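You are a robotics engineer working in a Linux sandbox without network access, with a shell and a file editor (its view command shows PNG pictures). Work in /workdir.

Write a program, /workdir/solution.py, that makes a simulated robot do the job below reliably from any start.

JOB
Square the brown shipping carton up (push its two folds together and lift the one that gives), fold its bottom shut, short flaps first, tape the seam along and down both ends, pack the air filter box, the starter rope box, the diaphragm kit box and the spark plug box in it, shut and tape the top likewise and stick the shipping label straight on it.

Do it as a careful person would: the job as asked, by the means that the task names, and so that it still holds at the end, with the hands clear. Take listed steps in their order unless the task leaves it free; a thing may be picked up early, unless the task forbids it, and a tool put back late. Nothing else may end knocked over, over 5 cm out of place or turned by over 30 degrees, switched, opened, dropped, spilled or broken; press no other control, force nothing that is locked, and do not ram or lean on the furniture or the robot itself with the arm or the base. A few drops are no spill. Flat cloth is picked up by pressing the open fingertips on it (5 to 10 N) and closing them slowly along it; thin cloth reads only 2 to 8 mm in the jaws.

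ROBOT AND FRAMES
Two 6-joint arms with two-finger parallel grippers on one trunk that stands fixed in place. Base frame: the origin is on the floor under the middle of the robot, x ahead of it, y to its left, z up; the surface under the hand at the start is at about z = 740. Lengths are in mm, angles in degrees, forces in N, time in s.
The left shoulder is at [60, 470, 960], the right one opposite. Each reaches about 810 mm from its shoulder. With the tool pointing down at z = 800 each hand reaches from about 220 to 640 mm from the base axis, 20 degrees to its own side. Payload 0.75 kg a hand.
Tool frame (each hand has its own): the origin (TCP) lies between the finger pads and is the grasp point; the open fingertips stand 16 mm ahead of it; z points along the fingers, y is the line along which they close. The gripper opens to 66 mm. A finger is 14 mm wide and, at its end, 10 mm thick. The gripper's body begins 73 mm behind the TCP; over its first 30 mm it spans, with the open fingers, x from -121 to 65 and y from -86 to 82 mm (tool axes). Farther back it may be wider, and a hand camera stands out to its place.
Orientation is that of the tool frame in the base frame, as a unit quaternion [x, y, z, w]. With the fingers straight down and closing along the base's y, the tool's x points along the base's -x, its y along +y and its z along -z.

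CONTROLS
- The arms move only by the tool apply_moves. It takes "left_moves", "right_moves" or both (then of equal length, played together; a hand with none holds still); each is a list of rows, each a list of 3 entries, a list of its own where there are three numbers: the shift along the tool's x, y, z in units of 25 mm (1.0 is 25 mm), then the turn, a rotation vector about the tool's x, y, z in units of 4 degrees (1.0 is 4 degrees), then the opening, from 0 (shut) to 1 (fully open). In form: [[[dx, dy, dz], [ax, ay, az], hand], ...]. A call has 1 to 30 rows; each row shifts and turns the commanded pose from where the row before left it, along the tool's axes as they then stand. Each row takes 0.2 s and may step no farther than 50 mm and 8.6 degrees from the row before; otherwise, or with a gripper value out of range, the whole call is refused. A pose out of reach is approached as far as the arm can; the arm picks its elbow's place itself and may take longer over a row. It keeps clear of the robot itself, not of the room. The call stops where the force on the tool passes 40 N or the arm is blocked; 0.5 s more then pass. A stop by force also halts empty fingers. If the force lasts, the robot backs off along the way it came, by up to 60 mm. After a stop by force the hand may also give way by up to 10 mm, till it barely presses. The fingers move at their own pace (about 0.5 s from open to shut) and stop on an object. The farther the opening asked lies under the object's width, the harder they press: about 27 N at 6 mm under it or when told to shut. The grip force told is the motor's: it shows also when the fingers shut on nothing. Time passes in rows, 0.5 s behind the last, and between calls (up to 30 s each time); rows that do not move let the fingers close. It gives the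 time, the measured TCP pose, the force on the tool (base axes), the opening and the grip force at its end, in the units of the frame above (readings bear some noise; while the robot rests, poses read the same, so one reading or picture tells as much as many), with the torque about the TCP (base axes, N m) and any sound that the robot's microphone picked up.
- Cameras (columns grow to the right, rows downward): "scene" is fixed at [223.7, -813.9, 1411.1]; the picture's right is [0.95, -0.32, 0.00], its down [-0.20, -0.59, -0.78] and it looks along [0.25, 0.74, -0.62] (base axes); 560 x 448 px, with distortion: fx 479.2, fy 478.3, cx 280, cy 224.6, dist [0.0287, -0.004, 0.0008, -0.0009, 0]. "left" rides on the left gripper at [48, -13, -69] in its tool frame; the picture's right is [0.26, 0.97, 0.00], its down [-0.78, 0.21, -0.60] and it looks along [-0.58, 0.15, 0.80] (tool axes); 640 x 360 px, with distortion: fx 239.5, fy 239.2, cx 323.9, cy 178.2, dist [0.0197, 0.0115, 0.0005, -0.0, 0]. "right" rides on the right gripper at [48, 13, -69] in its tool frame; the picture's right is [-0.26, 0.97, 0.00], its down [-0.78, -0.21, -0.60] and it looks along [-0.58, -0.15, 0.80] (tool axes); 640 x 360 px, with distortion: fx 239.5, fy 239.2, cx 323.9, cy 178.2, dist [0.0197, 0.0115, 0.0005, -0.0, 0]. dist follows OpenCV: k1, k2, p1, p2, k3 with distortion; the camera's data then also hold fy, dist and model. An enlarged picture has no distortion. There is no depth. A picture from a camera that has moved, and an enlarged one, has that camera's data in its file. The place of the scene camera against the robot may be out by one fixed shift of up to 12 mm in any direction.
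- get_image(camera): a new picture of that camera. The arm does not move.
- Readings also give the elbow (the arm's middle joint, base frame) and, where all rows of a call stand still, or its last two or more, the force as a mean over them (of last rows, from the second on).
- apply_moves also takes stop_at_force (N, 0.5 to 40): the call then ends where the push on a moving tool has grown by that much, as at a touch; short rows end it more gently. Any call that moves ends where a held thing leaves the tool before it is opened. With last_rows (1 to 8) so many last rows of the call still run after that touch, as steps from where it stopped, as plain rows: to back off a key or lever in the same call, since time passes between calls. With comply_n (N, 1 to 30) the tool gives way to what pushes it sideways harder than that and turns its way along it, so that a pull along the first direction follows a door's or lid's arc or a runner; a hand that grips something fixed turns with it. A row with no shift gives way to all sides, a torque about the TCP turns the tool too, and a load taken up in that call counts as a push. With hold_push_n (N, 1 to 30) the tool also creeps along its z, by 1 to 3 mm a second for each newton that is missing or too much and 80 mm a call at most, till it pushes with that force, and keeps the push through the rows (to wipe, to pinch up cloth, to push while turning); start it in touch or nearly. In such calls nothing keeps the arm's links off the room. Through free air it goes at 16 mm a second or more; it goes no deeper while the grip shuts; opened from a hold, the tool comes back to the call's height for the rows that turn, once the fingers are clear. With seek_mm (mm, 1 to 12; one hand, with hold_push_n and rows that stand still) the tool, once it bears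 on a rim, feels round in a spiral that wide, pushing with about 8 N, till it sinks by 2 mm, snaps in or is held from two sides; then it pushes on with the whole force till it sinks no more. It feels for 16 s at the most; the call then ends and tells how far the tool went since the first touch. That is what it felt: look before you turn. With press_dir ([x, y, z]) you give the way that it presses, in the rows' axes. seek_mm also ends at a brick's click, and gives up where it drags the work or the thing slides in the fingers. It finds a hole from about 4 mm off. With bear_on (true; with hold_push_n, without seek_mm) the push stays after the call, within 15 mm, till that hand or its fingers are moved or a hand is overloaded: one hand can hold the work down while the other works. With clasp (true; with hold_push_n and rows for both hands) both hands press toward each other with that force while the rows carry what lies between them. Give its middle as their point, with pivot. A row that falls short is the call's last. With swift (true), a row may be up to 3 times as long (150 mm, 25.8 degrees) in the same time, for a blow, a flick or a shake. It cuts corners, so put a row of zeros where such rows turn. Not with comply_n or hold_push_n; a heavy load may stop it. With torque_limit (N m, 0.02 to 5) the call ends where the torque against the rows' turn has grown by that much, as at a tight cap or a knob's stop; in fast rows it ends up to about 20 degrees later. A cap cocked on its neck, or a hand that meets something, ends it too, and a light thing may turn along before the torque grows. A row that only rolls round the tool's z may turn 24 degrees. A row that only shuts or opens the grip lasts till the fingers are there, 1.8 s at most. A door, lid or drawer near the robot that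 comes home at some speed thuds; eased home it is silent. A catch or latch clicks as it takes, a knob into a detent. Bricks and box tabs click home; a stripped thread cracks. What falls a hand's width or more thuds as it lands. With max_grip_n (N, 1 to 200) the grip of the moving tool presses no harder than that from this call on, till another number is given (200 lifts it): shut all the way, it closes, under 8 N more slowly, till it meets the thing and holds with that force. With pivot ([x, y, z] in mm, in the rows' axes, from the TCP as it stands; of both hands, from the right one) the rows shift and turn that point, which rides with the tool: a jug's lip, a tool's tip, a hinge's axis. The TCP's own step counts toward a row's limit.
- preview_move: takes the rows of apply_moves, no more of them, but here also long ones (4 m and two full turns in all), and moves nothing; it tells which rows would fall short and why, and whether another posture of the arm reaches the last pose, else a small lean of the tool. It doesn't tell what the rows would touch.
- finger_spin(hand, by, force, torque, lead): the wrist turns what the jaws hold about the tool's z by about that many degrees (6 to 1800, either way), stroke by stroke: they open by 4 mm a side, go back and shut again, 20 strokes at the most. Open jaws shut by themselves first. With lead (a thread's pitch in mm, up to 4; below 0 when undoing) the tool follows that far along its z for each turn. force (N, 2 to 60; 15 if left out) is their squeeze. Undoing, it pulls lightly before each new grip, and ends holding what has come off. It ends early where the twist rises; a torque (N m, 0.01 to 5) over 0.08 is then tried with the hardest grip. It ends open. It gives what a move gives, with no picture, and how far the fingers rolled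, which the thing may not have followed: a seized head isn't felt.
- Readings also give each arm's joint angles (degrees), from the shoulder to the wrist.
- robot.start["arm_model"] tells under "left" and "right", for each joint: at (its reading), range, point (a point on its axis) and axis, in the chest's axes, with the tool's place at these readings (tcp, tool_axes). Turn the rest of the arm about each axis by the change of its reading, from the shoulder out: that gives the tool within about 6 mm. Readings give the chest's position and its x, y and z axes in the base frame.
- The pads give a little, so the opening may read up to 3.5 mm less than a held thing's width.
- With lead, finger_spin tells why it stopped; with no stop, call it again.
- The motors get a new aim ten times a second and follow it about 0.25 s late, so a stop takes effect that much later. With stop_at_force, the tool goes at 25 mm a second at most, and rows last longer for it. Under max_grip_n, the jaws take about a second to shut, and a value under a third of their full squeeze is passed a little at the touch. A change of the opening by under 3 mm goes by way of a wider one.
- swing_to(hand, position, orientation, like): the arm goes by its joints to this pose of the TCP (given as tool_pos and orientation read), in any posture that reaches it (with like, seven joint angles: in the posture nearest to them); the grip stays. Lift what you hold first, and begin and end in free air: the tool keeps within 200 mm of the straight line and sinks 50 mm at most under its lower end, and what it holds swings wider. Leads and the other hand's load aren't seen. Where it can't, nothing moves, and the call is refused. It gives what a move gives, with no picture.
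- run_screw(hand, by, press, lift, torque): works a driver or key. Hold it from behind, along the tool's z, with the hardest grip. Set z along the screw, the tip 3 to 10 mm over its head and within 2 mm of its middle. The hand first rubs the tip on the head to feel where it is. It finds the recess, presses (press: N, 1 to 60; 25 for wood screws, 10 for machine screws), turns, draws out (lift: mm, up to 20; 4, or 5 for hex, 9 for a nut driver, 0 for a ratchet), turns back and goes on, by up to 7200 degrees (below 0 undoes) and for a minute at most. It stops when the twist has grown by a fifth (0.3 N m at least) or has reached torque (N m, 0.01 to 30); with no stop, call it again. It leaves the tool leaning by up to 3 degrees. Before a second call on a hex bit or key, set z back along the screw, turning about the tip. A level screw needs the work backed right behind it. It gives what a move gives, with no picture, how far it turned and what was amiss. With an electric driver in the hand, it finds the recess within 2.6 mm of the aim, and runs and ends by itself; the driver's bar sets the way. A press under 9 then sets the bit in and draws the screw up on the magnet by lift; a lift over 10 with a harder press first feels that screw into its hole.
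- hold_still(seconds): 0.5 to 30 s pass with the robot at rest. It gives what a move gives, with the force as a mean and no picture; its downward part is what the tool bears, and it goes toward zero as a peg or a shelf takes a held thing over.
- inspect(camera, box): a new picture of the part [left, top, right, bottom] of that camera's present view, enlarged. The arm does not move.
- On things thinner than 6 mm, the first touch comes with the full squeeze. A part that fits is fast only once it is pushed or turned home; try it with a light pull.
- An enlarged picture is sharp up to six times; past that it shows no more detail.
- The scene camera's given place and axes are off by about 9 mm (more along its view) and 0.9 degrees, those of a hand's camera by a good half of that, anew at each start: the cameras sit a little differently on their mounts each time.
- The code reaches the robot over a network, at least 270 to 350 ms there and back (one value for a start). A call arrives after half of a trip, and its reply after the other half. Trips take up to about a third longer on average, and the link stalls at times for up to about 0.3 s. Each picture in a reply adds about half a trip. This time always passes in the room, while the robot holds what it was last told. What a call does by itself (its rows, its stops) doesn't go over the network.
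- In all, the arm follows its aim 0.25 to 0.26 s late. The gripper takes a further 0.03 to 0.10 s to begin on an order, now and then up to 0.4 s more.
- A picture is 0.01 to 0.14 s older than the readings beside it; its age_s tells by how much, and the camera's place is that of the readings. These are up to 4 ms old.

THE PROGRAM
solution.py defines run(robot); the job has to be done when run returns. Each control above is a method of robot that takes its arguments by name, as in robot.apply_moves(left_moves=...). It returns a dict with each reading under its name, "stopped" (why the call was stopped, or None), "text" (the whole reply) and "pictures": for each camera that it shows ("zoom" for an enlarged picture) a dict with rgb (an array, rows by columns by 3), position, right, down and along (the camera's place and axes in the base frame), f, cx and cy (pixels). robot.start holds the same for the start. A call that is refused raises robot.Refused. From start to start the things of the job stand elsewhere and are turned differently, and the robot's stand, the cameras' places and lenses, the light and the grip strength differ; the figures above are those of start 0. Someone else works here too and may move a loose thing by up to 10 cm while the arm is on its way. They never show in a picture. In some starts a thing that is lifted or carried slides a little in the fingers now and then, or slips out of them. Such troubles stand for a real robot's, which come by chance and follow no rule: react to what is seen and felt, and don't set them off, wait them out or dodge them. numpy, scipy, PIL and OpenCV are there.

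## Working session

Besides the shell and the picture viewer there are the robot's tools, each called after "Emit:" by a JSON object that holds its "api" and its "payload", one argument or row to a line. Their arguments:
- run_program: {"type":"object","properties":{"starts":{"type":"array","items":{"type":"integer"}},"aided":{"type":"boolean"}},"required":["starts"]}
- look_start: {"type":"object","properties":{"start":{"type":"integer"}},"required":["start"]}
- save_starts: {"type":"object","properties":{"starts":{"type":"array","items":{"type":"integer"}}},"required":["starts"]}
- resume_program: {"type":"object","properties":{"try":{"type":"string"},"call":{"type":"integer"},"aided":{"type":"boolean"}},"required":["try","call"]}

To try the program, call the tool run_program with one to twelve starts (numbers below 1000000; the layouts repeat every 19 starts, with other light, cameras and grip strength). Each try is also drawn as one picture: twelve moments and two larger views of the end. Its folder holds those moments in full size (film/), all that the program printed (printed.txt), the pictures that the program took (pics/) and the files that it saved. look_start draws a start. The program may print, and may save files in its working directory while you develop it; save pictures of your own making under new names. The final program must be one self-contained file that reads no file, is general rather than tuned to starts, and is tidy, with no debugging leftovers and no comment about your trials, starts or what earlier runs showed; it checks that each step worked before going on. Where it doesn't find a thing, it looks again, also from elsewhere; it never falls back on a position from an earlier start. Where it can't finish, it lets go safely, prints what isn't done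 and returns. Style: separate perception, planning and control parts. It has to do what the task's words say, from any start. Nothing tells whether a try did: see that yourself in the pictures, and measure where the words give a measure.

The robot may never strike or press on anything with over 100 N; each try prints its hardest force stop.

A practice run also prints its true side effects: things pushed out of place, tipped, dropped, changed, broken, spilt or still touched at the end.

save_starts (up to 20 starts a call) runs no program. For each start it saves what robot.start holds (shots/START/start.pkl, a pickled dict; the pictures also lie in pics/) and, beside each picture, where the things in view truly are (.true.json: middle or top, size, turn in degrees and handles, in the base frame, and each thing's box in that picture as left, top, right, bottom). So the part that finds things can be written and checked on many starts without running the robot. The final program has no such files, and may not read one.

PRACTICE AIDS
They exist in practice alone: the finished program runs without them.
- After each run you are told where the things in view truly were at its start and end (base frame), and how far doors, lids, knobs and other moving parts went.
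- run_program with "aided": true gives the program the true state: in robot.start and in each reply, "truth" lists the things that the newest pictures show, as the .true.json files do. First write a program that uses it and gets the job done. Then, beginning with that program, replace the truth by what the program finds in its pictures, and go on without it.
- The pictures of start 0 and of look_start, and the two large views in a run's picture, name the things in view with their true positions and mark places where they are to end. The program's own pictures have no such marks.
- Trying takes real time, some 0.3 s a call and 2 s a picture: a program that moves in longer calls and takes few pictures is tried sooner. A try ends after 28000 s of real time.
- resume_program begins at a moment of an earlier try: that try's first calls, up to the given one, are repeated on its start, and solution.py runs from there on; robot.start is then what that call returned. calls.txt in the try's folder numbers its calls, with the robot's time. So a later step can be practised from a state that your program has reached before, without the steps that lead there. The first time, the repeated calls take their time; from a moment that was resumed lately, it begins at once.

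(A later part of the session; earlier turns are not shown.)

```bash
cd /workdir; sed -n 340,649p src/e_plan.py
```

```text
            if room > most:
                best, most = (hold, track[0]), room
    return best


# ======================================================================================
# Planning: flaps and tape. Poses are in the standing carton's axes: x right, y away, z up.
# ======================================================================================

LID, END = HALF_OUTSIDE[2], HALF_OUTSIDE[0]
HOLDING = leaning(X, 16, -Y)
STRADDLE = 36.0


def on_flap(out, angle, radius, off=CARD / 2, along=0.0):
    """A point so far from the hinge of the flap on that side, and so far outside the middle of its card."""
    wall, hinge, sideways = (HALF_LENGTH, SHORT_HINGE, Y) if out[0] else (HALF_WIDTH, LONG_HINGE, X)
    return (out * (wall + CARD / 2 - radius * sind(angle) + off * cosd(angle)) +
            UP * (hinge + radius * cosd(angle) + off * sind(angle)) + along * sideways)


def folding_left(angle):
    """The open left hand pushes the left short flap with one finger; the other passes over it."""
    point = on_flap(-X, angle, np.interp(angle, (0, 60, 90), (60, 62, 66)), along=34)
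    return tip_at(point + 34 * HOLDING[:, 1] * np.sign(HOLDING[0, 1]), HOLDING)


def holding_short(depth):
    """The open left hand has a finger on each short flap."""
    return tip_at(vec(7, 34, SHORT_HINGE - depth), HOLDING)


def folding_right(angle):
    point = on_flap(X, angle, np.interp(angle, (0, 45, 100), (62, 56, 42)), 4, along=-5)
    return tip_at(point, leaning(rot_z(np.interp(angle, (0, 60), (-35, 0))) @ -X, 46, -X))


def folding_near(angle):
    """The open right hand pushes the near long flap with its upper finger; the lower ends on the wall."""
    axes = leaning(Y, 40, X)
    point = on_flap(-Y, angle, np.interp(angle, (0, 30, 60, 90), (66, 60, 50, 48)), np.interp(angle, (0, 50), (5.5, 2)), along=15)
    return tip_at(point - 33 * axes[:, 1] * np.sign(axes[2, 1]), axes)


def folding_far(angle):
    """The left hand pushes the far long flap with one finger; the other ends on the near flap."""
    point = on_flap(Y, angle, np.interp(angle, (0, 45, 90), (64, 62, 74.75 - STRADDLE / 2)), np.interp(angle, (0, 90), (2, 4)), along=-25)
    return tip_at(point - Y * (STRADDLE / 2 + np.interp(angle, (0, 90), (0, 2))), leaning(X, 46, X))


def holding_aside():
    """The shut left hand presses on the far flap, clear of the tape gun's way."""
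    way = rot_z(-40) @ X
    return tip_at(vec(-58, 54, LID + 3), leaning(way, 60, way))


def spreading(hand, angle):
    """The shut hand pushes a long flap outward: the left one the far flap, the right one the near."""
    s = SIDE[hand]
    return tip_at(on_flap(s * Y, angle, 58, -np.interp(angle, (-60, 0), (5, 7))), leaning(s * X, 45, -s * X))


def gun_grip(lean, x, turn=0.0):
    """A grip across the handle, in the gun's axes: from the hub's side, or turned by 180 from the other."""
    return Pose((x, HANDLE[1], 0), rot_x(turn)) @ Pose(-10 * UP, rot_y(lean) @ POINTING_DOWN)


GUN_GRIP = gun_grip(12, -62)
TAPE_LEG, FIRST_TILT = 48.0, -25.0
ROLLER_SIDE, ROLLER_LID = END + ROLLER_RADIUS, LID + ROLLER_RADIUS
SEALING_SPOT, SEALING_DRIFTS = (420, -28, -62), (Pose(), Pose((2, 5, 0), rot_z(-1)))
TAPING_START, TAPING_END = vec(30, 20, 110, -165, 55, 20), vec(70, 60, 60, -100, 90, -100)


def gun_at(x, z, tilt, skew=0.0):
    """The gun with its roller's axis at (x, 0, z), travelling to the left; at tilt 0 it points straight down."""
    return Pose((x, 0, z), rot_z(skew) @ axes_from(-Y, x=X * sind(tilt) - UP * cosd(tilt))) @ Pose(-ROLLER)


def plan_taping(arm, at):
    """The least skew with which the arm gets the gun up the right wall, and the most tilt with
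    which it gets it down the left one; or None."""
    def reaches(places, tilt, skew, like):
        track = [arm.solve(at @ gun_at(x, z, tilt, skew) @ GUN_GRIP, like, room=3) for x, z in places]
        return all(q is not None and np.abs(q - like).max() < 90 and trunk_room(arm, q) > 0 for q in track)

    low = LID - TAPE_LEG
    up = ((ROLLER_SIDE + 30, low + 25), (ROLLER_SIDE + 18, low), (ROLLER_SIDE - 5, low), (ROLLER_SIDE - 5, ROLLER_LID + 8))
    down = ((-ROLLER_SIDE - 5, low + 8), (-ROLLER_SIDE + 4, low + 8), (-ROLLER_SIDE - 5, LID))
    skew = next((skew for skew in range(0, -13, -1) if reaches(up, FIRST_TILT, skew, TAPING_START)), None)
    tilt = next((tilt for tilt in range(52, 43, -2) if reaches(down, tilt, 0, TAPING_END)), None)
    return None if None in (skew, tilt) else (skew, tilt)


def can_seal(arms, at):
    """Whether both arms reach for shutting and taping the carton that stands so."""
    holds = [arms["left"].solve(at @ pose, UPRIGHT_WRIST) for pose in (holding_short(18), folding_far(90), holding_aside())]
    return all(q is not None and q[ELBOW] > 29 for q in holds) and plan_taping(arms["right"], at) is not None


def plan_sealing(arms, roll, flaps, space):
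    """The place and turn at which to shut and tape the carton: with room round it, and well within both arms' reach."""
    clasp = clasp_pose("right", Carton(Pose()), (0, 12), 90, 45).shifted(30 * X) @ gripper_points(CLASP_OPENING)
    tools = np.concatenate([clasp, gun_at(ROLLER_SIDE + 18, LID - TAPE_LEG, FIRST_TILT) @ gun_points()])
    best, most = None, 0.0
    for x, y, yaw in sorted(itertools.product(range(388, 437, 8), range(-44, 5, 8), (-58, -60, -62, -64)),
                            key=lambda spot: np.abs(np.subtract(spot, SEALING_SPOT) * (1, 1, 3)).sum()):
        carton = Carton.resting(x, y, yaw, roll, flaps)
        room = min(space.off(carton.rim()).min(), space.off(carton.standing @ tools).min() + 8, 28)
        if room > most:
            strays = [Pose(carton.pose.pos + size * np.r_[way[:2], 0], rot_z(yaw + 0.45 * size * way[2]))
                      for size in (3, 6, 9) for way in corners(np.ones(3))]
            room *= np.mean([can_seal(arms, at) for at in strays])
        if room > most:
            best, most = (x, y, yaw), room
    return best


def gun_exit(q):
    """Postures that bring the gun back from the left wall.

    There the shoulder is too weak to lift it, so the elbow lifts it and the wrist folds it in first.
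    """
    raised = vec(q[0], q[1], 30, q[3], q[4], q[5])
    level = vec(q[0], q[1], 30, q[3], q[4] + 15, -140)
    folded = vec(q[0] - 5, q[1], 36, -113, 122, -140)
    return [raised, level, folded, folded + vec(-10, -25, 20, 0, 0, 0), vec(35, 15, 95, -110, 70, -110)]


def gun_points():
    """Points on the tape gun's outside."""
    turns = np.linspace(0, 360, 10, endpoint=False)
    rings = [middle + (radius * cosd(a), radius * sind(a), z) for middle, radius in ((ROLL, ROLL_RADIUS), (ROLLER, ROLLER_RADIUS))
             for a in turns for z in (-29, 29)]
    return np.concatenate([rings, HANDLE + corners(HANDLE_HALF)])


def first_posture(arm, path, space, opening):
    """A posture from which the arm follows the path with ease and touches nothing, or None."""
    for start in postures(arm.hand, path[0]):
        track = arm.trace(line(path[0], *path, step=40), start, room=4)
        if track and track_room(track) > 10 and min(q[ELBOW] for q in track) > 36 and min(space.clearance(arm, q, opening) for q in track) > 0:
            return track[0]
    return None


def plan_gun_grip(arm, gun, space):
    """A grip on the fallen gun with the posture to begin in, or None. Only one that lies on its hub is taken from the other side."""
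    for lean, x in ((12, -62), (-8, -62), (30, -62), (-28, -72), (-42, -85)):
        grip = gun_grip(lean, x, 180 if gun.rot[2, 2] < -0.7 else 0)
        posture = first_posture(arm, [(gun @ grip).advanced(-70), gun @ grip, (gun @ grip).shifted(110 * UP)], space, FULL_OPENING)
        if posture is not None:
            return grip, posture
    return None


def plan_standing(arm, hold, home, space):
    """Where near its home the gun that is held from behind can be stood on its edge, with room to tip it over; or None."""
    for shift, yaw in itertools.product(((40, 0, 0), (0, 0, 0), (40, 60, 0), (40, -60, 0)), (90, 60, 120, 30, 150, 0, 180)):
        gun = on_table(*(home.pos + shift)[:2], yaw) @ GUN_RESTS[2]
        tool, fallen = gun @ hold.inv(), gun @ gun_points() - 130 * gun.rot[:, 2]
        posture = first_posture(arm, [tool.shifted(90 * UP), tool, tool.advanced(-70)], space, 50)
        if posture is not None and space.off(np.concatenate([gun @ gun_points(), fallen])).min() > 25:
            return gun, posture
    return None


def plan_tipping(arm, gun, space):
    """The poses with which the shut hand tips the standing gun over so that its hub is up, and the posture to begin in; or None."""
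    way, top, ahead = -gun.rot[:, 2], gun @ ROLL + 40 * UP, unit(gun.rot[:, 0] * (1, 1, 0))
    for lean, turn, roll in itertools.product((25, 45), range(0, 360, 45), (1, -1)):
        start = tip_at(top - 52 * way, leaning(rot_z(turn) @ ahead, lean, roll * rot_z(turn) @ ahead))
        path = [start.shifted(70 * UP), start, start.shifted(23 * way), start.shifted(85 * way + 16 * UP), start.shifted(60 * way + 90 * UP)]
        posture = first_posture(arm, [pose.shifted(-8 * way) for pose in path[:2]], space, 0)
        if posture is not None and first_posture(arm, path, Space([]), 0) is not None:
            return path, posture
    return None


# ======================================================================================
# Planning: the boxes
# ======================================================================================

GRIP_DEPTH, GRIP_SHIFT, FLOOR = 15.0, 10.0, CARD / 2 - SHORT_HINGE
UPRIGHT, ANY_LEAN = (0,), (0, -10, -20, -30)
PILE_END = dict(zip(BOXES, (1, -1, -1, 1)))
WORK_ZONE = Pose((355, 30, TABLE)), vec(200, 235, 100)
BRACING_LANE = Pose((-210, FOLD_LANE, 0)), vec(105, 40, 100)


def box_opening(half):
    return min(FULL_OPENING, 2 * half[1] + 26)


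def box_grips(arm, box, space, leans=UPRIGHT):
    """The grips across a box (its pose and half sizes) that the arm has, in the box's axes, each with its posture over it.

    A grip leans along the box, and an upright one is shifted toward the hand's back.
    """
    pose, half = box
    for lean, turned in itertools.product(leans, (0, 180)):
        grip = tip_at(rot_z(turned) @ vec(GRIP_SHIFT * sind(90 + 3 * lean), 0, half[2] - GRIP_DEPTH), rot_z(turned) @ rot_y(lean) @ POINTING_DOWN)
        path = [(pose @ grip).advanced(by) for by in (-75, -35, 0)] + [(pose @ grip).shifted(55 * UP)]
        start = arm.solve(path[0], UPRIGHT_WRIST, 6)
        track = start is not None and arm.trace(path, start, room=6)
        if track and min(q[ELBOW] for q in track) > 38 and track_room(track) > 12:
            if min(space.clearance(arm, q, box_opening(half), table=False) for q in track) > 1:
                yield grip, track[0]


def packing_blocks():
    """The carton as it will stand for packing."""
    flaps = {(wall, BOTTOM): 90.0 for wall in WALLS} | {(wall, TOP): -35.0 for wall in ("front", "back")}
    return Carton.resting(*PACKING_SPOT, 0, flaps).panels().values()


def plan_parking(arm, half, grip, table, free, space, later):
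    """The nearest pose on the free cells where the arm can put the box that it holds so, and later take it upright."""
    places = table.PLACES[free & grown(free, -1)]
    places = places[(np.linalg.norm(places - shoulder(arm.hand), axis=1) < 620) & (places[:, 0] > 275)]
    for place in sorted(places, key=lambda place: place[0] + 0.7 * place[1]):
        for yaw in (90, -90, 0, 180, 45, -45, 135, -135):
            pose = on_table(*place[:2], yaw, TABLE + half[2])
            if table.all_in(free, footprint(pose, half)) and space.off(footprint(pose, half)).min() > 26:
                track = [arm.solve((pose @ grip).shifted(height * UP), UPRIGHT_WRIST, 8) for height in (0, 60)]
                if all(q is not None and q[WRIST] > 12 and space.clearance(arm, q, box_opening(half), table=False) > 5 for q in track):
                    if any(q[ELBOW] > 48 for _, q in box_grips(arm, (pose, half), later)):
                        return pose
    return None


def dragging(hand, point, lean):
    """The shut hand reaches out and has its fingertips on that point."""
    way = unit((point - shoulder(hand)) * (1, 1, 0))
    return tip_at(point, leaning(way, lean, -way))


def plan_drag(arms, box, space):
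    """How a fingertip can draw a far box toward the left arm: the hand, and its first and last pose; or None.

    It presses behind the top's middle, so that the box does not tip.
    """
    pose, half = box
    top, rim = pose.pos + half[2] * UP, footprint(Pose(pose.pos * (1, 1, 0) + UP * (TABLE + 4), pose.rot), half)

    def reaches(hand, tool):
        stations = [arms[hand].solve(tool.shifted(height * UP), UPRIGHT_WRIST, 3) for height in (0, 40)]
        return all(q is not None and q[ELBOW] > 34 and q[WRIST] > 10 and space.clearance(arms[hand], q, 0) > 3 for q in stations)

    def touching(hand, shift):
        return next((tool for tool in (dragging(hand, top + shift, lean) for lean in (25, 33, 40, 45, 49, 53)) if reaches(hand, tool)), None)

    def remoteness(shift):
        return max(np.linalg.norm((top + shift - shoulder("left"))[:2]), 520) + 0.15 * np.linalg.norm(shift)

    for hand in HANDS:
        found = []
        for way in (rot_z(turn) @ X for turn in range(70, 211, 10)):
            behind = -way * min(1.1 * half[2], *((half[:2] - 9) / (np.abs(way @ pose.rot[:, :2]) + 1e-6)))
            start = touching(hand, behind)
            for shift in np.outer(range(15, 241, 15), way) if start else ():
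                end = (top + shift)[1] < 330 and space.lets_pass(rim, rim + shift, 8) and touching(hand, behind + shift)
                if not end or not reaches(hand, start.toward(end, 0.5)):
                    break
                found.append((remoteness(shift), start, end))
        score, start, end = min(found, key=lambda entry: entry[0], default=(np.inf, None, None))
        if score < remoteness(np.zeros(3)) - 10:
            return hand, start, end
    return None


def packing_pose(half, end, level):
    """The tool's pose, in the standing carton's axes, when it lets go of a box over that end's pile."""
    return tip_at(vec(36 * end, 0, max(level + 2 * half[2] - GRIP_DEPTH + 1, LONG_HINGE - 76)), axes_from(-UP, x=end * X))


# ======================================================================================
# Planning: the label
# ======================================================================================

LABEL_PITCH, LABEL_BAR, LABEL_LANE, LABELLING_SPOT = 30.0, -33.0, -26.0, (400, 100, -90)
HELD_LABEL = np.array([(x, y, z) for x in (-38, 38) for y in (-25, 25) for z in (0, 100)], float)


def pinching(roll):
    """The fingers pinch the label's free end, with the camera to one side or the other (1 or -1); in the label's axes."""
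    along = Y * cosd(LABEL_PITCH) - UP * sind(LABEL_PITCH)
    return tip_at(LABEL_BAR * Y - 9 * along, axes_from(along, x=roll * X))


def plan_pinch(arm, label, space):
    """The roll with which the arm best pinches the label, and its posture just short of it; or None."""
    found = [(min(space.clearance(arm, q, 50), 30) - 0.02 * np.abs(q - UPRIGHT_WRIST).sum(), roll, q)
             for roll in (1, -1) for q in postures(arm.hand, (label @ pinching(roll)).advanced(-40))
             if joint_room(q) > 5 and arm.trace(peeling(label, roll), q)]
    return max(found, key=lambda entry: entry[0])[1:] if found else None


def peeling(label, roll):
    """The poses from the pinch on that lift the label off its backing."""
    return [label @ pinching(roll).shifted(by) for by in ((0, 0, 0), (0, 7, 25), (0, 13, 50), (0, 13, 75), (0, -20, 150))]


def laying(roll, x, height):
    """The hand holds the label along the lid, so high over it; in the standing carton's axes."""
    return Pose((x, LABEL_LANE, LID + height), axes_from(-X * cosd(LABEL_PITCH) - UP * sind(LABEL_PITCH), x=roll * Y))


def dabbing(x, height=0.0, lane=LABEL_LANE):
    return tip_at(vec(x, lane, LID + 2 + height), leaning(X, 25, X))
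```

```bash
cd /workdir; cat dev/full.py; cat dev/dry_all.py; cat tools/ed.py; cat dev/t_c.py
```

```text
"""dev driver: real perception, truth only for the log"""
from h import *
import h,traceback
def thing_err(T,n,P,per=180):
    t=T.get(n)
    return '?' if t is None or P is None else f"{P.pos[0]-t['centre'][0]:.0f},{P.pos[1]-t['centre'][1]:.0f},{wrap(P.yaw-t['yaw'],per):.0f}"
class Dev(Job):
    def say(s,*a):
        rb=s.rig.robot
        with open('notes.txt','a') as f: print(f"[{rb.n} t{s.rig.reply['t']:.0f} c{time.process_time():.0f}]",*a,file=f)
    def truth(s,tag,look=True):
        rb=s.rig.robot
        if not rb.truth: return s.say(tag,s.carton and tell(s.carton),heard(s.rig))
        if look: rb.get_image(camera='scene')
        T=rb.truth; o=[]
        try:
            c=true_carton(s.rig,False)
            if s.carton: o+=['true',tell(c),'err',(s.carton.pose.pos-c.pose.pos).round(),round(wrap(s.carton.pose.yaw-c.pose.yaw),1)]
            elif s.flat: o+=['flat',c.front.pos[:2].round(),round(c.front.yaw),'c',round(c.corner),'err',(s.flat.pos-c.front.pos)[:2].round(),round(wrap(s.flat.yaw-c.front.yaw),1)]
        except Exception as e: o+=['no carton']
        s.say(tag,*o,heard(s.rig))
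    def things(s,tag):
        T=s.rig.robot.truth
        s.say(tag,*[f"{n[:3]}{b[0].pos[:2].round().astype(int)}{b[0].yaw:.0f}({thing_err(T,n,b[0])})" for n,b in s.boxes.items()],'gun',thing_err(T,'red tape gun',s.gun,360),'label',thing_err(T,'shipping label',s.label))
def wrapm(name,kind):
    def f(s,*a,**k):
        try: r=getattr(Job,name)(s,*a,**k)
        except Failure as e:
            s.say('FAIL in',name,e); raise
        tag=name+' '+' '.join(str(np.round(x)) if isinstance(x,(int,float,np.ndarray)) else x[:3] if isinstance(x,str) else '' for x in a[:4])
        if kind=='c': s.truth(tag)
        elif kind=='n': s.truth(tag,False)
        elif kind=='t': s.things(tag)
        elif kind=='r': s.say(tag,r)
        return r
    setattr(Dev,name,f)
for n in 'calibrate_arms slide_flat shut_short_flaps shut_long_flaps spread_long_flaps tape_seam lift_gun put_gun_down peel_label lay_label recover pack'.split(): wrapm(n,'c')
for n in 'see_carton see_flat carry check_tape check_label'.split(): wrapm(n,'n')
for n in 'survey see_box see_gun drag_box put_box_down'.split(): wrapm(n,'t')
for n in 'press_folds lift_fold take_box gun_has_slid'.split(): wrapm(n,'r')
_look=Rig.look
def look(rig,hand):
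    v=_look(rig,hand); os.makedirs('views',exist_ok=True); keep(f'views/{rig.robot.n:04d}',v,rig); return v
Rig.look=look
def _sfg(s):
    try: Job.see_fallen_gun(s)
    finally:
        t=s.rig.robot.truth.get('red tape gun'); s.say('fallen gun',s.gun.pos,'handle',s.gun@HANDLE,'hub',s.gun.rot[:,2],'true',t and (t['centre'],t['handles'],t['tilt']),heard(s.rig))
Dev.see_fallen_gun=_sfg
def slim(v):
    v.__dict__.pop('masks',None); return v
def drive(robot,first=None,last=99,cls=Dev,before=None):
    rig,st=begin(robot,'*' if first is None else first); job=cls(rig); k0=0
    if st: vars(job).update(st['job']); k0=st.get('k',0)
    if before: before(job)
    steps=job.steps()
    for k in range(k0,min(last+1,len(steps))):
        job.say('==',k,steps[k][0])
        try: job.persist(steps[k][1])
        except Failure: print('NOT DONE from',k,steps[k][0]); break
        except Exception: print(traceback.format_exc()[-900:]); break
        state={a:b for a,b in vars(job).items() if a!='rig'}
        if k>0: state.pop('views',None)
        else: state['views']=[slim(v) for v in job.views]
        import io,contextlib
        with contextlib.redirect_stdout(io.StringIO()): checkpoint(rig,f's{k+1}',job=state,k=k+1)
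        job.say('CK',f's{k+1}','call',rig.robot.n)
    else: print('steps done to',k)
    return job
def save_state(job,name,k):
    state={a:b for a,b in vars(job).items() if a not in('rig','views')}
    checkpoint(job.rig,name,job=state,k=k)
def true_gun(rig,at):
    """roller (x,y,z) and tilt in the standing carton's axes"""
    g=rig.robot.truth['red tape gun']; c=at.inv()@np.array(g['centre'],float); d=c-at.inv()@np.array(g['handles'][0],float)
    tilt=np.degrees(np.arctan2(d[0],-d[2]))-bearing(-HANDLE); P=Pose(c,gun_at(0,0,tilt).rot); return P@ROLLER,tilt,np.degrees(np.arcsin(d[1]/94))
def watch(job):
    rig=job.rig; mv=rig.move
    def move(**k):
        mv(**k)
        if 'right' in k and job.gun_in_hand and abs(rig.right.pose.rot[2,2])<.6 and (job.carton.standing.inv()@rig.right.touch)[0]<0:
            rig.robot.get_image(camera='scene'); at=job.carton.standing
            try: ta=true_carton(rig,False).standing
            except Exception: ta=at
            r,t,sk=true_gun(rig,ta); G=at.inv()@rig.right.pose@job.gun_in_hand; b=G@ROLLER
            job.say(f"  roller true{r.round()} t{t:.0f} s{sk:.0f}{'' if 'red tape gun' in rig.robot.fresh else '?'} bel{b.round()} t{np.degrees(np.arctan2(G.rot[0,0],-G.rot[2,0])):.0f} w{rig.right.width}",heard(rig))
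    rig.move=move
def unwatch(job): job.rig.__dict__.pop('move',None)
def ends(job,tag):
    at=job.carton.standing; rig=job.rig
    for hand in HANDS:
        p=at@vec(-SIDE[hand]*END,0,15); arm=rig.arms[hand]
        q=next(viewpoints(arm,p,230,bearing(SIDE[hand]*at.rot[:,0]),32,job.space(arms=True)),None)
        if q is None: continue
        try: job.go(hand,q,FULL_OPENING)
        except Failure: continue
        v=rig.look(hand); c=np.clip(v.project(p),(110,62),(530,298))
        z=rig.robot.inspect(camera=hand,box=[int(c[0]-107),int(c[1]-60),int(c[0]+107),int(c[1]+60)])['pictures']['zoom']['rgb']
        cv2.imwrite(f'end_{tag}_{hand}.png',np.asarray(z)[::-1,::-1,::-1]); job.rest(hand)

class Probe(Dev):
    def tape_seam(s):
        s.rig.robot.get_image(camera='scene'); s.rig.look('right'); watch(s)
        try: super().tape_seam()
        finally: unwatch(s)
        s.rig.robot.get_image(camera='scene'); s.rig.look('right')
    def peel_label(s):
        super().peel_label(); s.rig.look('right')
    def check_tape(s):
        try: super().check_tape()
        finally: ends(s,'top' if s.carton.roll==0 else 'bot')
START=int(os.getcwd().split('start')[-1]) if 'start' in os.getcwd() else -1
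"""kinematic dry run of the whole job on true layouts: python3 dry_all.py LAST k..."""
import sys,traceback
from h import *
from lay import things
import lib
src=open('dry.py').read(); exec(src[src.index('class Mock'):src.index('run,name=')])
STIFFNESS[:]=1e6
lib.gone_from=lambda *a:False; lib.box_in_carton=lambda *a:True
Rig.look=lambda s,h:True
class Dry(Job):
    def calibrate_arms(s):
        T=s.T; c=T.get('carton',dict(centre=[430,10],yaw=-90)); s.rest(*HANDS); flat=on_table(*c['centre'][:2],c['yaw'])
        s.search('f',lambda v:1,[vec(400,-70,TABLE)],('right',),420)
        for h in ('right','left'):
            for q in calibration_postures(s.rig.arms[h],flat@(FLAT_MIDDLE,0,5)): s.go(h,q)
            s.rest(h)
        s.flat=flat
    def survey(s):
        T=s.T; o=[s.look_at('left',t,370,62) for t in [vec(330,450,TABLE),vec(480,320,TABLE),vec(600,80,TABLE)]]; s.rest('left')
        o+=[s.look_at('right',t,370,55) for t in [vec(620,-200,TABLE),s.flat.pos+(70,-400,0)]]; s.rest('right')
        if not all(o): s.o.append(str(o))
        t=T['shipping label']; s.label=on_table(*t['centre'][:2],t['yaw'],LABEL_LEVEL)
        t=T.get('red tape gun',dict(centre=[s.flat.pos[0]+44,s.flat.pos[1]-401],yaw=10)); s.gun=on_table(*t['centre'][:2],t['yaw'],GUN_LEVEL)
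        s.boxes={n:(on_table(*T[n]['centre'][:2],T[n]['yaw'],TABLE+BOXES[n][2]),BOXES[n]) for n in BOXES}
        s.table=TableMap([]); P=s.table.PLACES; s.bare=(P[...,0]>min(290,s.flat.pos[0]-120))&(P[...,0]<s.flat.pos[0]+250)&(P[...,1]<s.label.pos[1]+740)
        fx=max(s.flat.pos[0]+265,max(b[0].pos[0] for b in s.boxes.values())+40); s.board=[(Pose((fx+b+100,s.label.pos[1]+335,TABLE)),vec(100,250,H)) for b,H in((0,60),(25,130),(60,280))]
    def see_box(s,n,view=None):
        if not view: s.search(n,lambda v:1,[s.boxes[n][0].pos],('left',),260)
    def see_flat(s): s.search('flat',lambda v:1,[s.flat@(FLAT_MIDDLE,0,0)],('right','left'),380)
    def gun_has_slid(s): return False
    def see_carton(s,hands=HANDS,shear=2):
        o=[s.look_at(h,s.carton.pose.pos,370,50,0) for h in hands]
        if not all(o): s.o.append(f'noview{o}')
        if s.carton.roll!=-90: s.carton.corner=90.
    def see_gun(s): s.search('gun',lambda v:1,[s.gun.pos],('right',),270)
    def search(s,what,find,*a):
        super().search(what,lambda v:1,*a); return s.label
    def holds(s,*a): return True
    def press_folds(s,f,*st,**k): super().press_folds(f,*st,**k); return -.5*st[-1][0]
    def check_tape(s): s.see_carton()
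    def check_label(s): s.see_carton(); s.search('l',0,[s.carton.pose.pos+LID*UP],HANDS,280)
    def drag_box(s,n):
        p=s.boxes[n][0].pos; super().drag_box(n); s.o.append(f'drag {n[:3]}{p[:2].astype(int)}{s.boxes[n][0].pos[:2].astype(int)}')
    def put_box_down(s,*a):
        n=s.box_in_hand[0]; super().put_box_down(*a); s.o.append(n[:3])
    def slide_flat(s,p): s.o.append(f'slide{(p.pos-s.flat.pos)[:2].astype(int)}'); super().slide_flat(p)
    def carry(s,*a):
        r=super().carry(*a)
        if not r: s.o.append(f'nocarry{a}')
        return r
class Rb: pass
_play=Rig.play
def play(rig,tracks,*a,**k):
    names=[f.name for f in traceback.extract_stack() if hasattr(Job,f.name) and f.name not in('go','search','rest','look_at')]; who=(names or ['-'])[-1]
    if job.table and 'go' not in [f.name for f in traceback.extract_stack()]:
        B={'board':job.board,'gun':job.gun_blocks(),'feeder':[(job.label@Pose(FEEDER),FEEDER_HALF),(job.label,LABEL_HALF)],'box':list(job.boxes.values())}
        for n,b in B.items():
            if not b or (n,who) in(('gun','lift_gun'),('gun','put_gun_down'),('feeder','peel_label'),('box','take_box'),('box','put_box_down'),('box','drag_box')): continue
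            sp=Space(b)
            for h,t in tracks.items():
                arm=rig.arms[h]; c=min((sp.off(p)-r).min() for p,r in(arm_balls(h,q,arm.opening,arm.load) for q in t))
                if c<15: job.near[f'{who}/{n}/{h[0]}']=min(c,job.near.get(f'{who}/{n}/{h[0]}',99))
    return _play(rig,tracks,*a,**k)
Rig.play=play
for k in map(int,sys.argv[2:]):
    Rb.start=pickle.load(open(f'/workdir/shots/{k}/start.pkl','rb')); m=Mock(Rig(Rb),0,{}); job=Dry(Rig(m)); job.T=things(k); job.o=[]; job.near={}; t=time.time()
    for name,step in job.steps()[:int(sys.argv[1])+1]:
        try: step()
        except Failure as e: job.o.append(f'FAIL {name}: {e} @'+'>'.join(f.name for f in traceback.extract_tb(e.__traceback__)[1:])); break
    print(k,f't{m.t:.0f} c{time.time()-t:.0f}',*job.o,*[f'{a}={b:.0f}' for a,b in job.near.items()],flush=True)
A,B,C,D,P,J=['/workdir/src/'+n for n in ('a_geometry.py','b_camera.py','c_things.py','d_control.py','e_plan.py','f_job.py')]
def sub(p,a,b,n=1):
    s=open(p).read(); assert s.count(a)>=1,(p,a); open(p,'w').write(s.replace(a,b) if n==0 else s.replace(a,b,n))
def cut(p,a,b,new=''):
    s=open(p).read(); i=s.index(a); j=s.index(b,i) if b else len(s); open(p,'w').write(s[:i]+new+s[j:]); return s[i:j]
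import atexit,os
atexit.register(lambda:os.system('sh /workdir/tools/build.sh'))
from h import *
import re
run=sys.argv[1]; ck=sys.argv[2]; a,b=int(sys.argv[3]),int(sys.argv[4])
d=pickle.load(open(f'../runs/{run}/ck_{ck}.pkl','rb')); rig=d['rig']; job=Job(rig); vars(job).update(d['state']['job']); c=job.carton
print(tell(c),c.roll)
goal=Carton.resting(*eval(sys.argv[5]),c.flaps); path=carry_path(c,goal.pose)
for hand in HANDS:
    hold,q=plan_clasp(rig.arms[hand],c,path,job.space('carton')); tr=rig.arms[hand].trace([p@hold for p in [c.pose]+path],q)
    print(hand,'tip',hold@(TIP*UP),'z',hold.rot[:,2].round(2),'y',hold.rot[:,1].round(2),'room',track_room(tr),'\n',tr[0],tr[len(tr)//2],tr[-1])
for l in open(f'../runs/{run}/log.txt'):
    m=re.match(r'#(\d+) apply.*L(\[.*?\]) F.*R(\[.*?\]) F.*q(\[.*?\])',l)
    if m and a<=int(m.group(1))<=b:
        q=np.array(eval(m.group(4)),float).reshape(2,6); o=[]
        for k,hand in enumerate(HANDS):
            arm=rig.arms[hand]; read=Pose(eval(m.group(2+k)),forward(hand,q[k]).rot); P=arm.calibration.tool(read,q[k])
            for ref in (c.pose,goal.pose): o.append((ref.inv()@P@(TIP*UP)).round())
        print(m.group(1),'start axes',o[0],o[2],'goal axes',o[1],o[3])
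print(JOINT_RANGE)
```

```bash
cd /workdir; sed -n '/^class Carton/,/^def gun_reds\|^# ====/p' src/a_geometry.py | head -150
```

```text
class Carton:
    """The carton in axes at its middle: x toward the right wall, y toward the front wall, z toward the top.

    The corner angle is 0 when it is flat and 90 when it is square; a flap's is 0 when open and 90 when shut.
    """

    def __init__(self, pose, corner=90.0, flaps=None):
        self.pose, self.corner = pose, corner
        self.flaps = {**{(wall, end): 0.0 for wall in WALLS for end in (BOTTOM, TOP)}, **(flaps or {})}

    @staticmethod
    def resting(x, y, yaw, roll, flaps=None, corner=90.0):
        """The carton on the table, rolled about its length: upright at 0, on its front at -90, bottom up at 180."""
        pose = Pose((x, y, 0), rot_z(yaw) @ rot_x(roll))
        return Carton(pose.shifted(UP * (TABLE - Carton(pose, corner, flaps).points()[:, 2].min())), corner, flaps)

    @staticmethod
    def lying(front, corner):
        """The carton that lies on its front wall, whose middle is at that place on the table."""
        middle = (HALF_WIDTH * cosd(corner), 0, CARD + HALF_WIDTH * sind(corner))
        return Carton(front @ Pose(middle, rot_x(-90)), corner)

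    def wall(self, name):
        """Axes in the middle of a wall's card, with y toward the top and z outward."""
        across = vec(cosd(self.corner), -sind(self.corner), 0)
        if name in ("left", "right"):
            middle, outward = vec(HALF_LENGTH, 0, 0), np.cross(UP, across)
        else:
            middle, outward = -HALF_WIDTH * across, vec(0, 1, 0)
        sign = 1 if name in ("right", "front") else -1
        return self.pose @ Pose(sign * (middle + outward * CARD / 2), axes_from(sign * outward, y=UP))

    def flap(self, name, end, angle=None):
        """Axes in the middle of a flap's hinge, with y toward its free edge and z outward."""
        hinge = SHORT_HINGE if name in ("left", "right") else LONG_HINGE
        angle = self.flaps[name, end] if angle is None else angle
        return self.wall(name) @ Pose((0, end * hinge, 0), rot_z(90 - 90 * end) @ rot_x(-angle))

    def panels(self):
        """Each wall and flap by name: the axes in its middle, and its half sizes."""
        found = {}
        for name in WALLS:
            half, hinge = (HALF_WIDTH, SHORT_HINGE) if name in ("left", "right") else (HALF_LENGTH, LONG_HINGE)
            found[name] = self.wall(name), vec(half, hinge, CARD / 2)
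            for end in (BOTTOM, TOP):
                found[name, end] = self.flap(name, end) @ Pose((0, FLAP / 2, 0)), vec(half - 2, FLAP / 2, CARD / 2)
        return found

    def points(self):
        """The corners of all its panels."""
        return np.concatenate([pose @ corners(half) for pose, half in self.panels().values()])

    def rim(self):
        """Points along the edges of all its panels."""
        square = np.concatenate([np.linspace(a, b, 7) for a, b in (((-1, -1), (1, -1)), ((-1, 1), (1, 1)), ((-1, -1), (-1, 1)), ((1, -1), (1, 1)))])
        return np.concatenate([pose @ (np.c_[square, np.ones(len(square))] * half) for pose, half in self.panels().values()])

    def parts(self):
        return self.points().reshape(-1, 8, 3)

    def moved(self, pose):
        return Carton(pose, self.corner, self.flaps)

    @property
    def front(self):
        """Where the middle of the front wall is on the table, when the carton lies on it."""
        return on_table(*self.wall("front").pos[:2], self.pose.yaw)

    @property
    def roll(self):
        return 90.0 * round(bearing((self.pose.rot[2, 2], self.pose.rot[2, 1])) / 90)

    @property
    def upper_end(self):
        return TOP if self.pose.rot[2, 2] > 0 else BOTTOM

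    @property
    def standing(self):
        """Level axes in the middle of the carton that stands on one of its ends."""
        return Pose(self.pose.pos, rot_z(self.pose.yaw))

    def upper_flaps(self):
        """The flaps of the upper end, by where they are as seen from the robot."""
        end = self.upper_end
        far, near = ("front", "back") if end == TOP else ("back", "front")
        return {"left": ("left", end), "right": ("right", end), "far": (far, end), "near": (near, end)}

    def set_upper(self, **angles):
        self.flaps.update({self.upper_flaps()[place]: angle for place, angle in angles.items()})

    def upper_angle(self, place):
        return self.flaps[self.upper_flaps()[place]]

    def sprung_back(self):
        """The carton once its folded upper flaps are let go; the long ones keep the short ones down."""
        carton, short = self.moved(self.pose), 88.0 if self.upper_angle("near") > 45 else 60.0
        carton.set_upper(**{place: min(self.upper_angle(place), most)
                            for place, most in (("left", short), ("right", short), ("near", 52.0), ("far", 52.0))})
        return carton


# The tape gun, in axes at its middle as it lies: x from the handle to the roller, y toward the roll.
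GUN_LEVEL, GUN_WEIGHT = TABLE + 29, 4.5
GUN_MASS_CENTRE, ROLL, ROLL_RADIUS, ROLLER, ROLLER_RADIUS = vec(30, 0, 0), vec(35.5, 8.5, 0), 55.0, vec(141.5, -51, 0), 12.0
HANDLE, HANDLE_HALF, HUB_RADIUS = vec(-88.5, -17, 0), vec(65, 11, 15), 37.0
GUN_BLOCKS = ([(Pose(HANDLE), HANDLE_HALF), (Pose((110, -38, 0)), vec(44, 25, 29))] +
              [(Pose(ROLL, rot_z(turn)), vec(52, 22, 29)) for turn in range(0, 180, 45)])
# The ways in which it can come to rest: roll up, roll down, and on its edge in three ways.
GUN_RESTS = [Pose(29 * UP), Pose(29 * UP, rot_x(180)),
             *(Pose(height * UP, rot_x(90) @ rot_z(turn)) for height, turn in ((87.5, -130), (46, 7), (50, 159)))]

# Half sizes of the boxes, and of the label, whose y points along it into its feeder.
BOXES = {"air filter box": vec(42, 28, 17), "starter rope box": vec(33, 27, 15),
         "diaphragm kit box": vec(36, 24, 11), "spark plug box": vec(44, 13, 13)}
BOX_COLOURS = dict(zip(BOXES, ("blue", "green", "red", "yellow")))
LABEL_LEVEL, LABEL_HALF = TABLE + 75, vec(38, 57, 0)
FEEDER, FEEDER_HALF = vec(0, 26, -37.5), vec(60, 59, 37.5)
```

```bash
cd /workdir; grep -n "^def \|^class " src/b_camera.py src/c_things.py; sed -n '/^def fit_edges/,/^def calibrate/p' src/b_camera.py | head -120
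```

```text
src/b_camera.py:7:class View:
src/b_camera.py:51:def sample(image, pixels):
src/b_camera.py:58:def grown(mask, by):
src/b_camera.py:64:def blobs(mask, least):
src/b_camera.py:71:def outline_of(mask):
src/b_camera.py:76:def pixels_of(mask):
src/b_camera.py:80:def silhouette(view, parts, scale=1):
src/b_camera.py:89:def at_pixels(mask, pixels):
src/b_camera.py:94:def softened(residuals, scale):
src/b_camera.py:99:def finger_mask(view):
src/b_camera.py:106:def colour_masks(view):
src/b_camera.py:127:class Calibration:
src/b_camera.py:153:def flat_edges(spacing=7.0):
src/b_camera.py:171:def flat_blob(view, near=None):
src/b_camera.py:184:def flat_rim(view, blob):
src/b_camera.py:190:def off_flat_outline(points, flat):
src/b_camera.py:195:def find_flat(view):
src/b_camera.py:221:def card_edges(view, camera, points, outward, reach):
src/b_camera.py:239:def flat_matches(view, camera, flat, reach):
src/b_camera.py:251:def flat_misses(view, camera, flat, matches):
src/b_camera.py:256:def refine_flat(views, flat):
src/b_camera.py:269:def calibrate(views, flat):
src/c_things.py:7:def outline_points(view, parts):
src/c_things.py:27:def mask_edges(view, mask, pixels, normals, reach):
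src/c_things.py:41:class Fit:
src/c_things.py:74:def filled(mask):
src/c_things.py:79:def patches(view, colour, level, size, near=None, gaps=0.05):
src/c_things.py:94:def best_fit(fits, seen=0.6, met=0.7):
src/c_things.py:98:def with_pale_print(view, blob):
src/c_things.py:104:def find_box(view, name, near=None, tumbled=False, others=()):
src/c_things.py:128:def box_in_carton(view, name, carton):
src/c_things.py:134:def find_label(view, near=None, level=LABEL_LEVEL):
src/c_things.py:144:def gun_reds():
src/c_things.py:152:def find_gun(view, near=None):
src/c_things.py:166:def find_fallen_gun(views, near):
src/c_things.py:203:def find_held_gun(view, hold):
src/c_things.py:220:def fit_carton(sights, carton, place, shear):
src/c_things.py:233:def likely_places(sights, carton):
src/c_things.py:246:def find_carton(views, guesses, shear=2.0):
src/c_things.py:255:def gone_from(view, parts):
src/c_things.py:261:def tape_share(views, points, normal, across):
src/c_things.py:276:class TableMap:
```

```bash
cd /workdir; sed -n 1,103p src/c_things.py; sed -n 218,275p src/c_things.py; sed -n 1,125p src/b_camera.py
```

```text
# ======================================================================================
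# Perception: finding things by their outlines
# ======================================================================================

def outline_points(view, parts):
    """Points on the parts' joint outline, as blends of their corner points, with its outward normals."""
    points, blends, normals, first = np.concatenate(parts), [], [], 0
    for part in parts:
        pixels = view.project(part)
        hull = cv2.convexHull(np.float32(pixels), returnPoints=False).ravel()
        for a, b in zip(hull, np.roll(hull, -1)):
            along = pixels[b] - pixels[a]
            count = min(int(np.linalg.norm(along) / 5 + 0.5), 24)
            for share in (np.arange(count) + 0.5) / max(count, 1):
                blends.append(np.bincount((first + a, first + b), (1 - share, share), len(points)))
                normal = unit((along[1], -along[0]))
                normals.append(normal * np.sign(normal @ (pixels[a] - pixels.mean(0))))
        first += len(part)
    blends, normals = np.reshape(blends, (-1, len(points))), np.reshape(normals, (-1, 2))
    pixels = view.project(blends @ points)
    outer = ~at_pixels(silhouette(view, parts), pixels + 3 * normals) | ~view.shows(pixels)
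    return blends[outer], normals[outer]


def mask_edges(view, mask, pixels, normals, reach):
    """Where the mask ends near each pixel, along its normal; the colours place that to a part of a pixel."""
    steps = np.arange(-reach - 4, reach + 4.5)
    inside = at_pixels(mask, pixels[:, None] + steps[:, None] * normals[:, None]).astype(float)
    fall = np.lib.stride_tricks.sliding_window_view(inside, 8, axis=1) @ np.repeat((0.25, -0.25), 4)
    places = steps[:fall.shape[1]] + 3.5
    best = (fall - 0.3 * np.abs(places) / reach).argmax(1)
    rough, fine = pixels + places[best, None] * normals, np.linspace(-3, 3, 13)
    colours = sample(view.smooth, rough[:, None] + fine[:, None] * normals[:, None])
    change = np.linalg.norm(np.diff(colours, axis=1), axis=2) ** 3 + 1e-6
    shift = change @ (fine[1:] - 0.25) / change.sum(1)
    return rough + shift[:, None] * normals, fall[np.arange(len(best)), best] > 0.7


class Fit:
    """A model fitted to its outline in pictures, each with a mask of the thing.

    The model gives the thing's convex parts for some values. "seen" is the share of the outline
    that the pictures show, "met" the share of that which the fit meets, and "doubt" how far
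    each value may be off.
    """

    def __init__(self, sights, model, start, spread, reaches=(12, 5, 3), within=1.5, hidable=True):
        self.values = start = np.array(start, float)
        hidden = [grown(view.masks["robot"] & ~mask, 3) & hidable for view, mask in sights]
        for reach in reaches:
            parts, matches, shown, total = model(self.values), [], 0, 0
            for (view, mask), robot in zip(sights, hidden):
                blends, normals = outline_points(view, parts)
                pixels = view.project(blends @ np.concatenate(parts))
                found, good = mask_edges(view, mask, pixels, normals, reach)
                clear = view.shows(pixels, 4) & ~at_pixels(robot, pixels)
                good &= clear & view.shows(found, 4) & ~at_pixels(robot, found)
                matches.append((view, blends[good], found[good], normals[good]))
                shown, total = shown + clear.sum(), total + len(clear)

            def misses(values):
                points = np.concatenate(model(values))
                return np.concatenate([((view.project(blends @ points) - found) * normals).sum(1) for view, blends, found, normals in matches])

            solution = least_squares(lambda values: np.r_[softened(misses(values), reach / 4), (values - start) / spread],
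                                     self.values, x_scale=spread, max_nfev=6)
            self.values = solution.x
        self.seen, self.met = shown / max(total, 1), (np.abs(misses(self.values)) < within).sum() / max(shown, 1)
        self.doubt = 2 * np.sqrt(np.diag(np.linalg.inv(solution.jac.T @ solution.jac)))


def filled(mask):
    hull = cv2.convexHull(np.int32(outline_of(mask)))
    return cv2.fillConvexPoly(np.zeros(mask.shape, np.uint8), hull, 1) > 0


def patches(view, colour, level, size, near=None, gaps=0.05):
    """The patches of a colour that would be a thing of about that size (mm) at that height: each filled, with its place.

    Gaps of up to twice that share of the size are bridged.
    """
    gaps = 1 + int(gaps * size * view.focal[0] / max(view.pose.pos[2] - level, 110))
    for blob in blobs(grown(grown(view.masks[colour], gaps), -gaps), 80)[:8]:
        blob = filled(blob)
        place = view.on_level(pixels_of(blob).mean(0), level)[0]
        span = np.sqrt(blob.sum()) * ((place - view.pose.pos) @ view.pose.rot[:, 2]) / view.focal[0]
        within = np.hypot(*(place - near)[:2]) < 170 if near is not None else 190 < place[0] < 800 and abs(place[1]) < 720
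        if within and 0.5 * size < span < 1.9 * size:
            yield blob, place


def best_fit(fits, seen=0.6, met=0.7):
    return max((fit for fit in fits if fit.seen > seen and fit.met > met and fit.doubt[:3].max() < 6), key=lambda fit: fit.met, default=None)


def with_pale_print(view, blob):
    """A box's patch with the white band and the glare that belong to it."""
    pale = view.masks["pale"] & grown(blob, int(np.sqrt(blob.sum()) / 2.5))
    return filled(blobs(grown(grown(blob | pale, 1), -1), 1)[0])




def fit_carton(sights, carton, place, shear):
    """The fit of the carton's place, corner and open flaps, with the carton that it gives."""
    loose = [flap for flap, angle in carton.flaps.items() if angle < 80 and carton.flap(*flap).rot[2, 1] > 0.3]

    def model(values):
        return Carton.resting(*values[:3], carton.roll, {**carton.flaps, **dict(zip(loose, values[4:]))}, values[3])

    fit = Fit(sights, lambda values: model(values).parts(), (*place, carton.corner, *(carton.flaps[flap] for flap in loose)),
              (30, 30, 12, shear, *(1 + min(abs(carton.flaps[flap]), 8) for flap in loose)), (18, 8, 4), 2)
    fit.carton = model(fit.values)
    return fit


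def likely_places(sights, carton):
    """The places round the carton's supposed one where its shape covers the most card and the least else."""
    worths = [np.where(mask, 1.0, np.where(view.masks["robot"], 0.0, -2.0))[2::4, 2::4] for view, mask in sights]
    thought = vec(*carton.pose.pos[:2], carton.pose.yaw)
    shape = on_table(*thought).inv() @ carton.parts()

    def overlap(place):
        return sum(worth[silhouette(view, on_table(*place) @ shape, 4)].sum() for (view, _), worth in zip(sights, worths))

    steps = itertools.product(range(-120, 121, 24), range(-120, 121, 24), range(-36, 37, 12))
    return sorted((thought + step for step in steps), key=overlap)[-4:]


def find_carton(views, guesses, shear=2.0):
    """The carton, fitted from the ways in which it may stand; None if it is not seen."""
    sights = [(view, grown(grown(view.masks["carton"], 1), -1)) for view in views]
    fit = best_fit([fit_carton(sights, carton, (*carton.pose.pos[:2], carton.pose.yaw), shear) for carton in guesses], seen=0.35, met=0.6)
    fit = fit or best_fit([fit_carton(sights, carton, place, shear) for carton in guesses
                           for place in likely_places(sights, carton)], seen=0.35, met=0.5)
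    return fit and fit.carton


def gone_from(view, parts):
    """Whether the view shows bare table where those parts should be."""
    cover = grown(silhouette(view, parts), -10) & ~view.masks["robot"]
    return (cover & view.masks["table"]).sum() > 0.04 * cover.sum() + 100


def tape_share(views, points, normal, across):
    """At what share of the points a view shows another hue than on the card 45 mm to their side; None if none shows them."""
    shown, differs = np.zeros((2, len(points)), bool)
    for view in views:
        for side in (1, -1):
            pair = view.project(np.stack([points + 8 * side * across, points + 48 * side * across]))
            sight = view.pose.pos - points
            clear = (view.shows(pair) & ~at_pixels(view.masks["robot"], pair)).all(0) & (sight @ normal > 0.3 * np.linalg.norm(sight, axis=1))
            logs = np.log(sample(view.smooth, pair) + 4)
            hues = logs[..., ::2] - logs[..., 1:2]
            shown |= clear
            differs |= clear & (np.linalg.norm(hues[0] - hues[1], axis=1) > 0.09)
    return differs.sum() / shown.sum() if shown.sum() >= 3 else None




# ======================================================================================
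# Perception: cameras and their calibration
# ======================================================================================

class View:
    """One picture with its camera; the camera's axes are right, down and along."""

    def __init__(self, picture):
        self.rgb = np.asarray(picture["rgb"])
        u, _, vt = np.linalg.svd(np.column_stack([picture[k] for k in ("right", "down", "along")]))
        self.pose = self.told = Pose(picture["position"], u @ vt)
        self.focal = vec(picture["f"], picture.get("fy", picture["f"]))
        self.centre = vec(picture["cx"], picture["cy"]) - 0.5
        self.dist = np.array(picture.get("dist", np.zeros(5)), float)
        self.smooth = cv2.GaussianBlur(self.rgb.astype(np.float32), (0, 0), 0.6)
        self.size = vec(self.rgb.shape[1], self.rgb.shape[0])

    def masks(self):
        return colour_masks(self)

    def project(self, points, pose=None):
        pose = pose or self.pose
        local = (np.asarray(points, float) - pose.pos) @ pose.rot
        depth = np.maximum(local[..., 2], 1.0)
        x, y = local[..., 0] / depth, local[..., 1] / depth
        k1, k2, p1, p2 = self.dist[:4]
        r2 = np.minimum(x * x + y * y, 4.0)
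        radial = 1 + k1 * r2 + k2 * r2 * r2
        x, y = x * radial + 2 * p1 * x * y + p2 * (r2 + 2 * x * x), y * radial + p1 * (r2 + 2 * y * y) + 2 * p2 * x * y
        return np.stack([x, y], -1) * self.focal + self.centre

    def rays(self, pixels, pose=None):
        """Directions of sight through the pixels."""
        flat = (np.asarray(pixels, float).reshape(-1, 1, 2) - self.centre) / self.focal
        flat = cv2.undistortPoints(flat, np.eye(3), self.dist).reshape(-1, 2)
        return np.c_[flat, np.ones(len(flat))] @ (pose or self.pose).rot.T

    def on_level(self, pixels, z, pose=None):
        """Where the pixels lie if they are at height z."""
        pose = pose or self.pose
        rays = self.rays(pixels, pose)
        return pose.pos + rays * ((z - pose.pos[2]) / np.minimum(rays[:, 2:], -1e-3))

    def shows(self, pixels, border=3):
        return ((pixels >= border) & (pixels < self.size - 1 - border)).all(-1)


def sample(image, pixels):
    """The image's values at these (column, row) places."""
    if image.ndim == 3:
        return np.stack([sample(image[..., k], pixels) for k in range(image.shape[2])], -1)
    return map_coordinates(image, [pixels[..., 1], pixels[..., 0]], order=1, mode="nearest")


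def grown(mask, by):
    """The mask grown by so many pixels, or shrunk if that is negative."""
    kernel = cv2.getStructuringElement(cv2.MORPH_ELLIPSE, (2 * abs(by) + 1,) * 2)
    return (cv2.dilate if by > 0 else cv2.erode)(mask.astype(np.uint8), kernel) > 0


def blobs(mask, least):
    """The connected parts of a mask that have at least so many pixels, largest first."""
    count, labels, stats, _ = cv2.connectedComponentsWithStats(mask.astype(np.uint8), connectivity=4)
    order = sorted(range(1, count), key=lambda k: -stats[k, cv2.CC_STAT_AREA])
    return [labels == k for k in order if stats[k, cv2.CC_STAT_AREA] >= least]


def outline_of(mask):
    contours, _ = cv2.findContours(mask.astype(np.uint8), cv2.RETR_EXTERNAL, cv2.CHAIN_APPROX_NONE)
    return np.concatenate(contours).reshape(-1, 2).astype(float)


def pixels_of(mask):
    return np.argwhere(mask)[:, ::-1].astype(float)


def silhouette(view, parts, scale=1):
    """The pixels that convex parts cover, each part given by its corner points."""
    cover = np.zeros((int(view.size[1]) // scale, int(view.size[0]) // scale), np.uint8)
    for part in parts:
        pixels = np.clip((view.project(part) + 0.5) / scale - 0.5, -4000, 4000)
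        cv2.fillConvexPoly(cover, cv2.convexHull(np.int32(np.round(8 * pixels))), 1, shift=3)
    return cover > 0


def at_pixels(mask, pixels):
    column, row = np.moveaxis(np.round(pixels).astype(int), -1, 0)
    return mask[np.clip(row, 0, mask.shape[0] - 1), np.clip(column, 0, mask.shape[1] - 1)]


def softened(residuals, scale):
    """Residuals whose squares make the Cauchy loss, so that stray ones count little."""
    return np.sign(residuals) * np.sqrt(np.log1p((residuals / scale) ** 2))


def finger_mask(view):
    """The dark pixels where the fingers of the camera's own hand are; they take on the colour of things near them."""
    fingers = [finger_points(view.opening, side) for side in (1, -1)]
    parts = [view.tool @ np.concatenate([finger, finger[-4:] * (1.2, 1, 1.5)]) for finger in fingers]
    return grown(silhouette(view, parts), 12) & (view.smooth.max(2) < 75)


def colour_masks(view):
    """The picture's pixels by colour. The table's own green takes out the camera's colour cast."""
    logs, light = np.log(cv2.GaussianBlur(view.smooth, (0, 0), 0.6) + 4), view.smooth.max(2)
    red, blue = logs[..., 0] - logs[..., 1], logs[..., 2] - logs[..., 1]
    table = (np.abs(red + 0.15) < 0.12) & (np.abs(blue + 0.14) < 0.13) & (light > 60)
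    if table.mean() > 0.02:
        red, blue = red - np.median(red[table]) - 0.14, blue - np.median(blue[table]) - 0.14
    masks = {"table": np.hypot(red + 0.14, blue + 0.14) < 0.085,
             "card": (red > 0.05) & (red < 0.44) & (blue < -0.1) & (blue > -0.72) & (light > 45),
             "carton": (red > 0.03) & (red < 0.6) & (red - blue > 0.22),
             "blue": (blue > 0.17) & (red < -0.17),
             "green": (red < -0.33) & (blue < -0.2),
             "red": (red > 0.55) & (blue > -0.5),
             "yellow": (blue < -0.62) & (red < 0.1 - 0.22 * blue) & (red > -0.15),
             "white": (np.hypot(red, blue) < 0.1) & (light > 150)}
    masks["pale"] = (light > 1.2 * np.median(light[table] if table.any() else light)) & ~masks["card"] & ~masks["table"]
    fingers, shade = finger_mask(view), (red < -0.07) & (red + blue < -0.12)
    grey = (light < 85) & (light - view.smooth.min(2) < 8 + 0.12 * light) & ~shade
    return {"robot": grown(grown(grey, -3), 3) | fingers, **{name: mask & (light > 22) & ~fingers for name, mask in masks.items()}}
```

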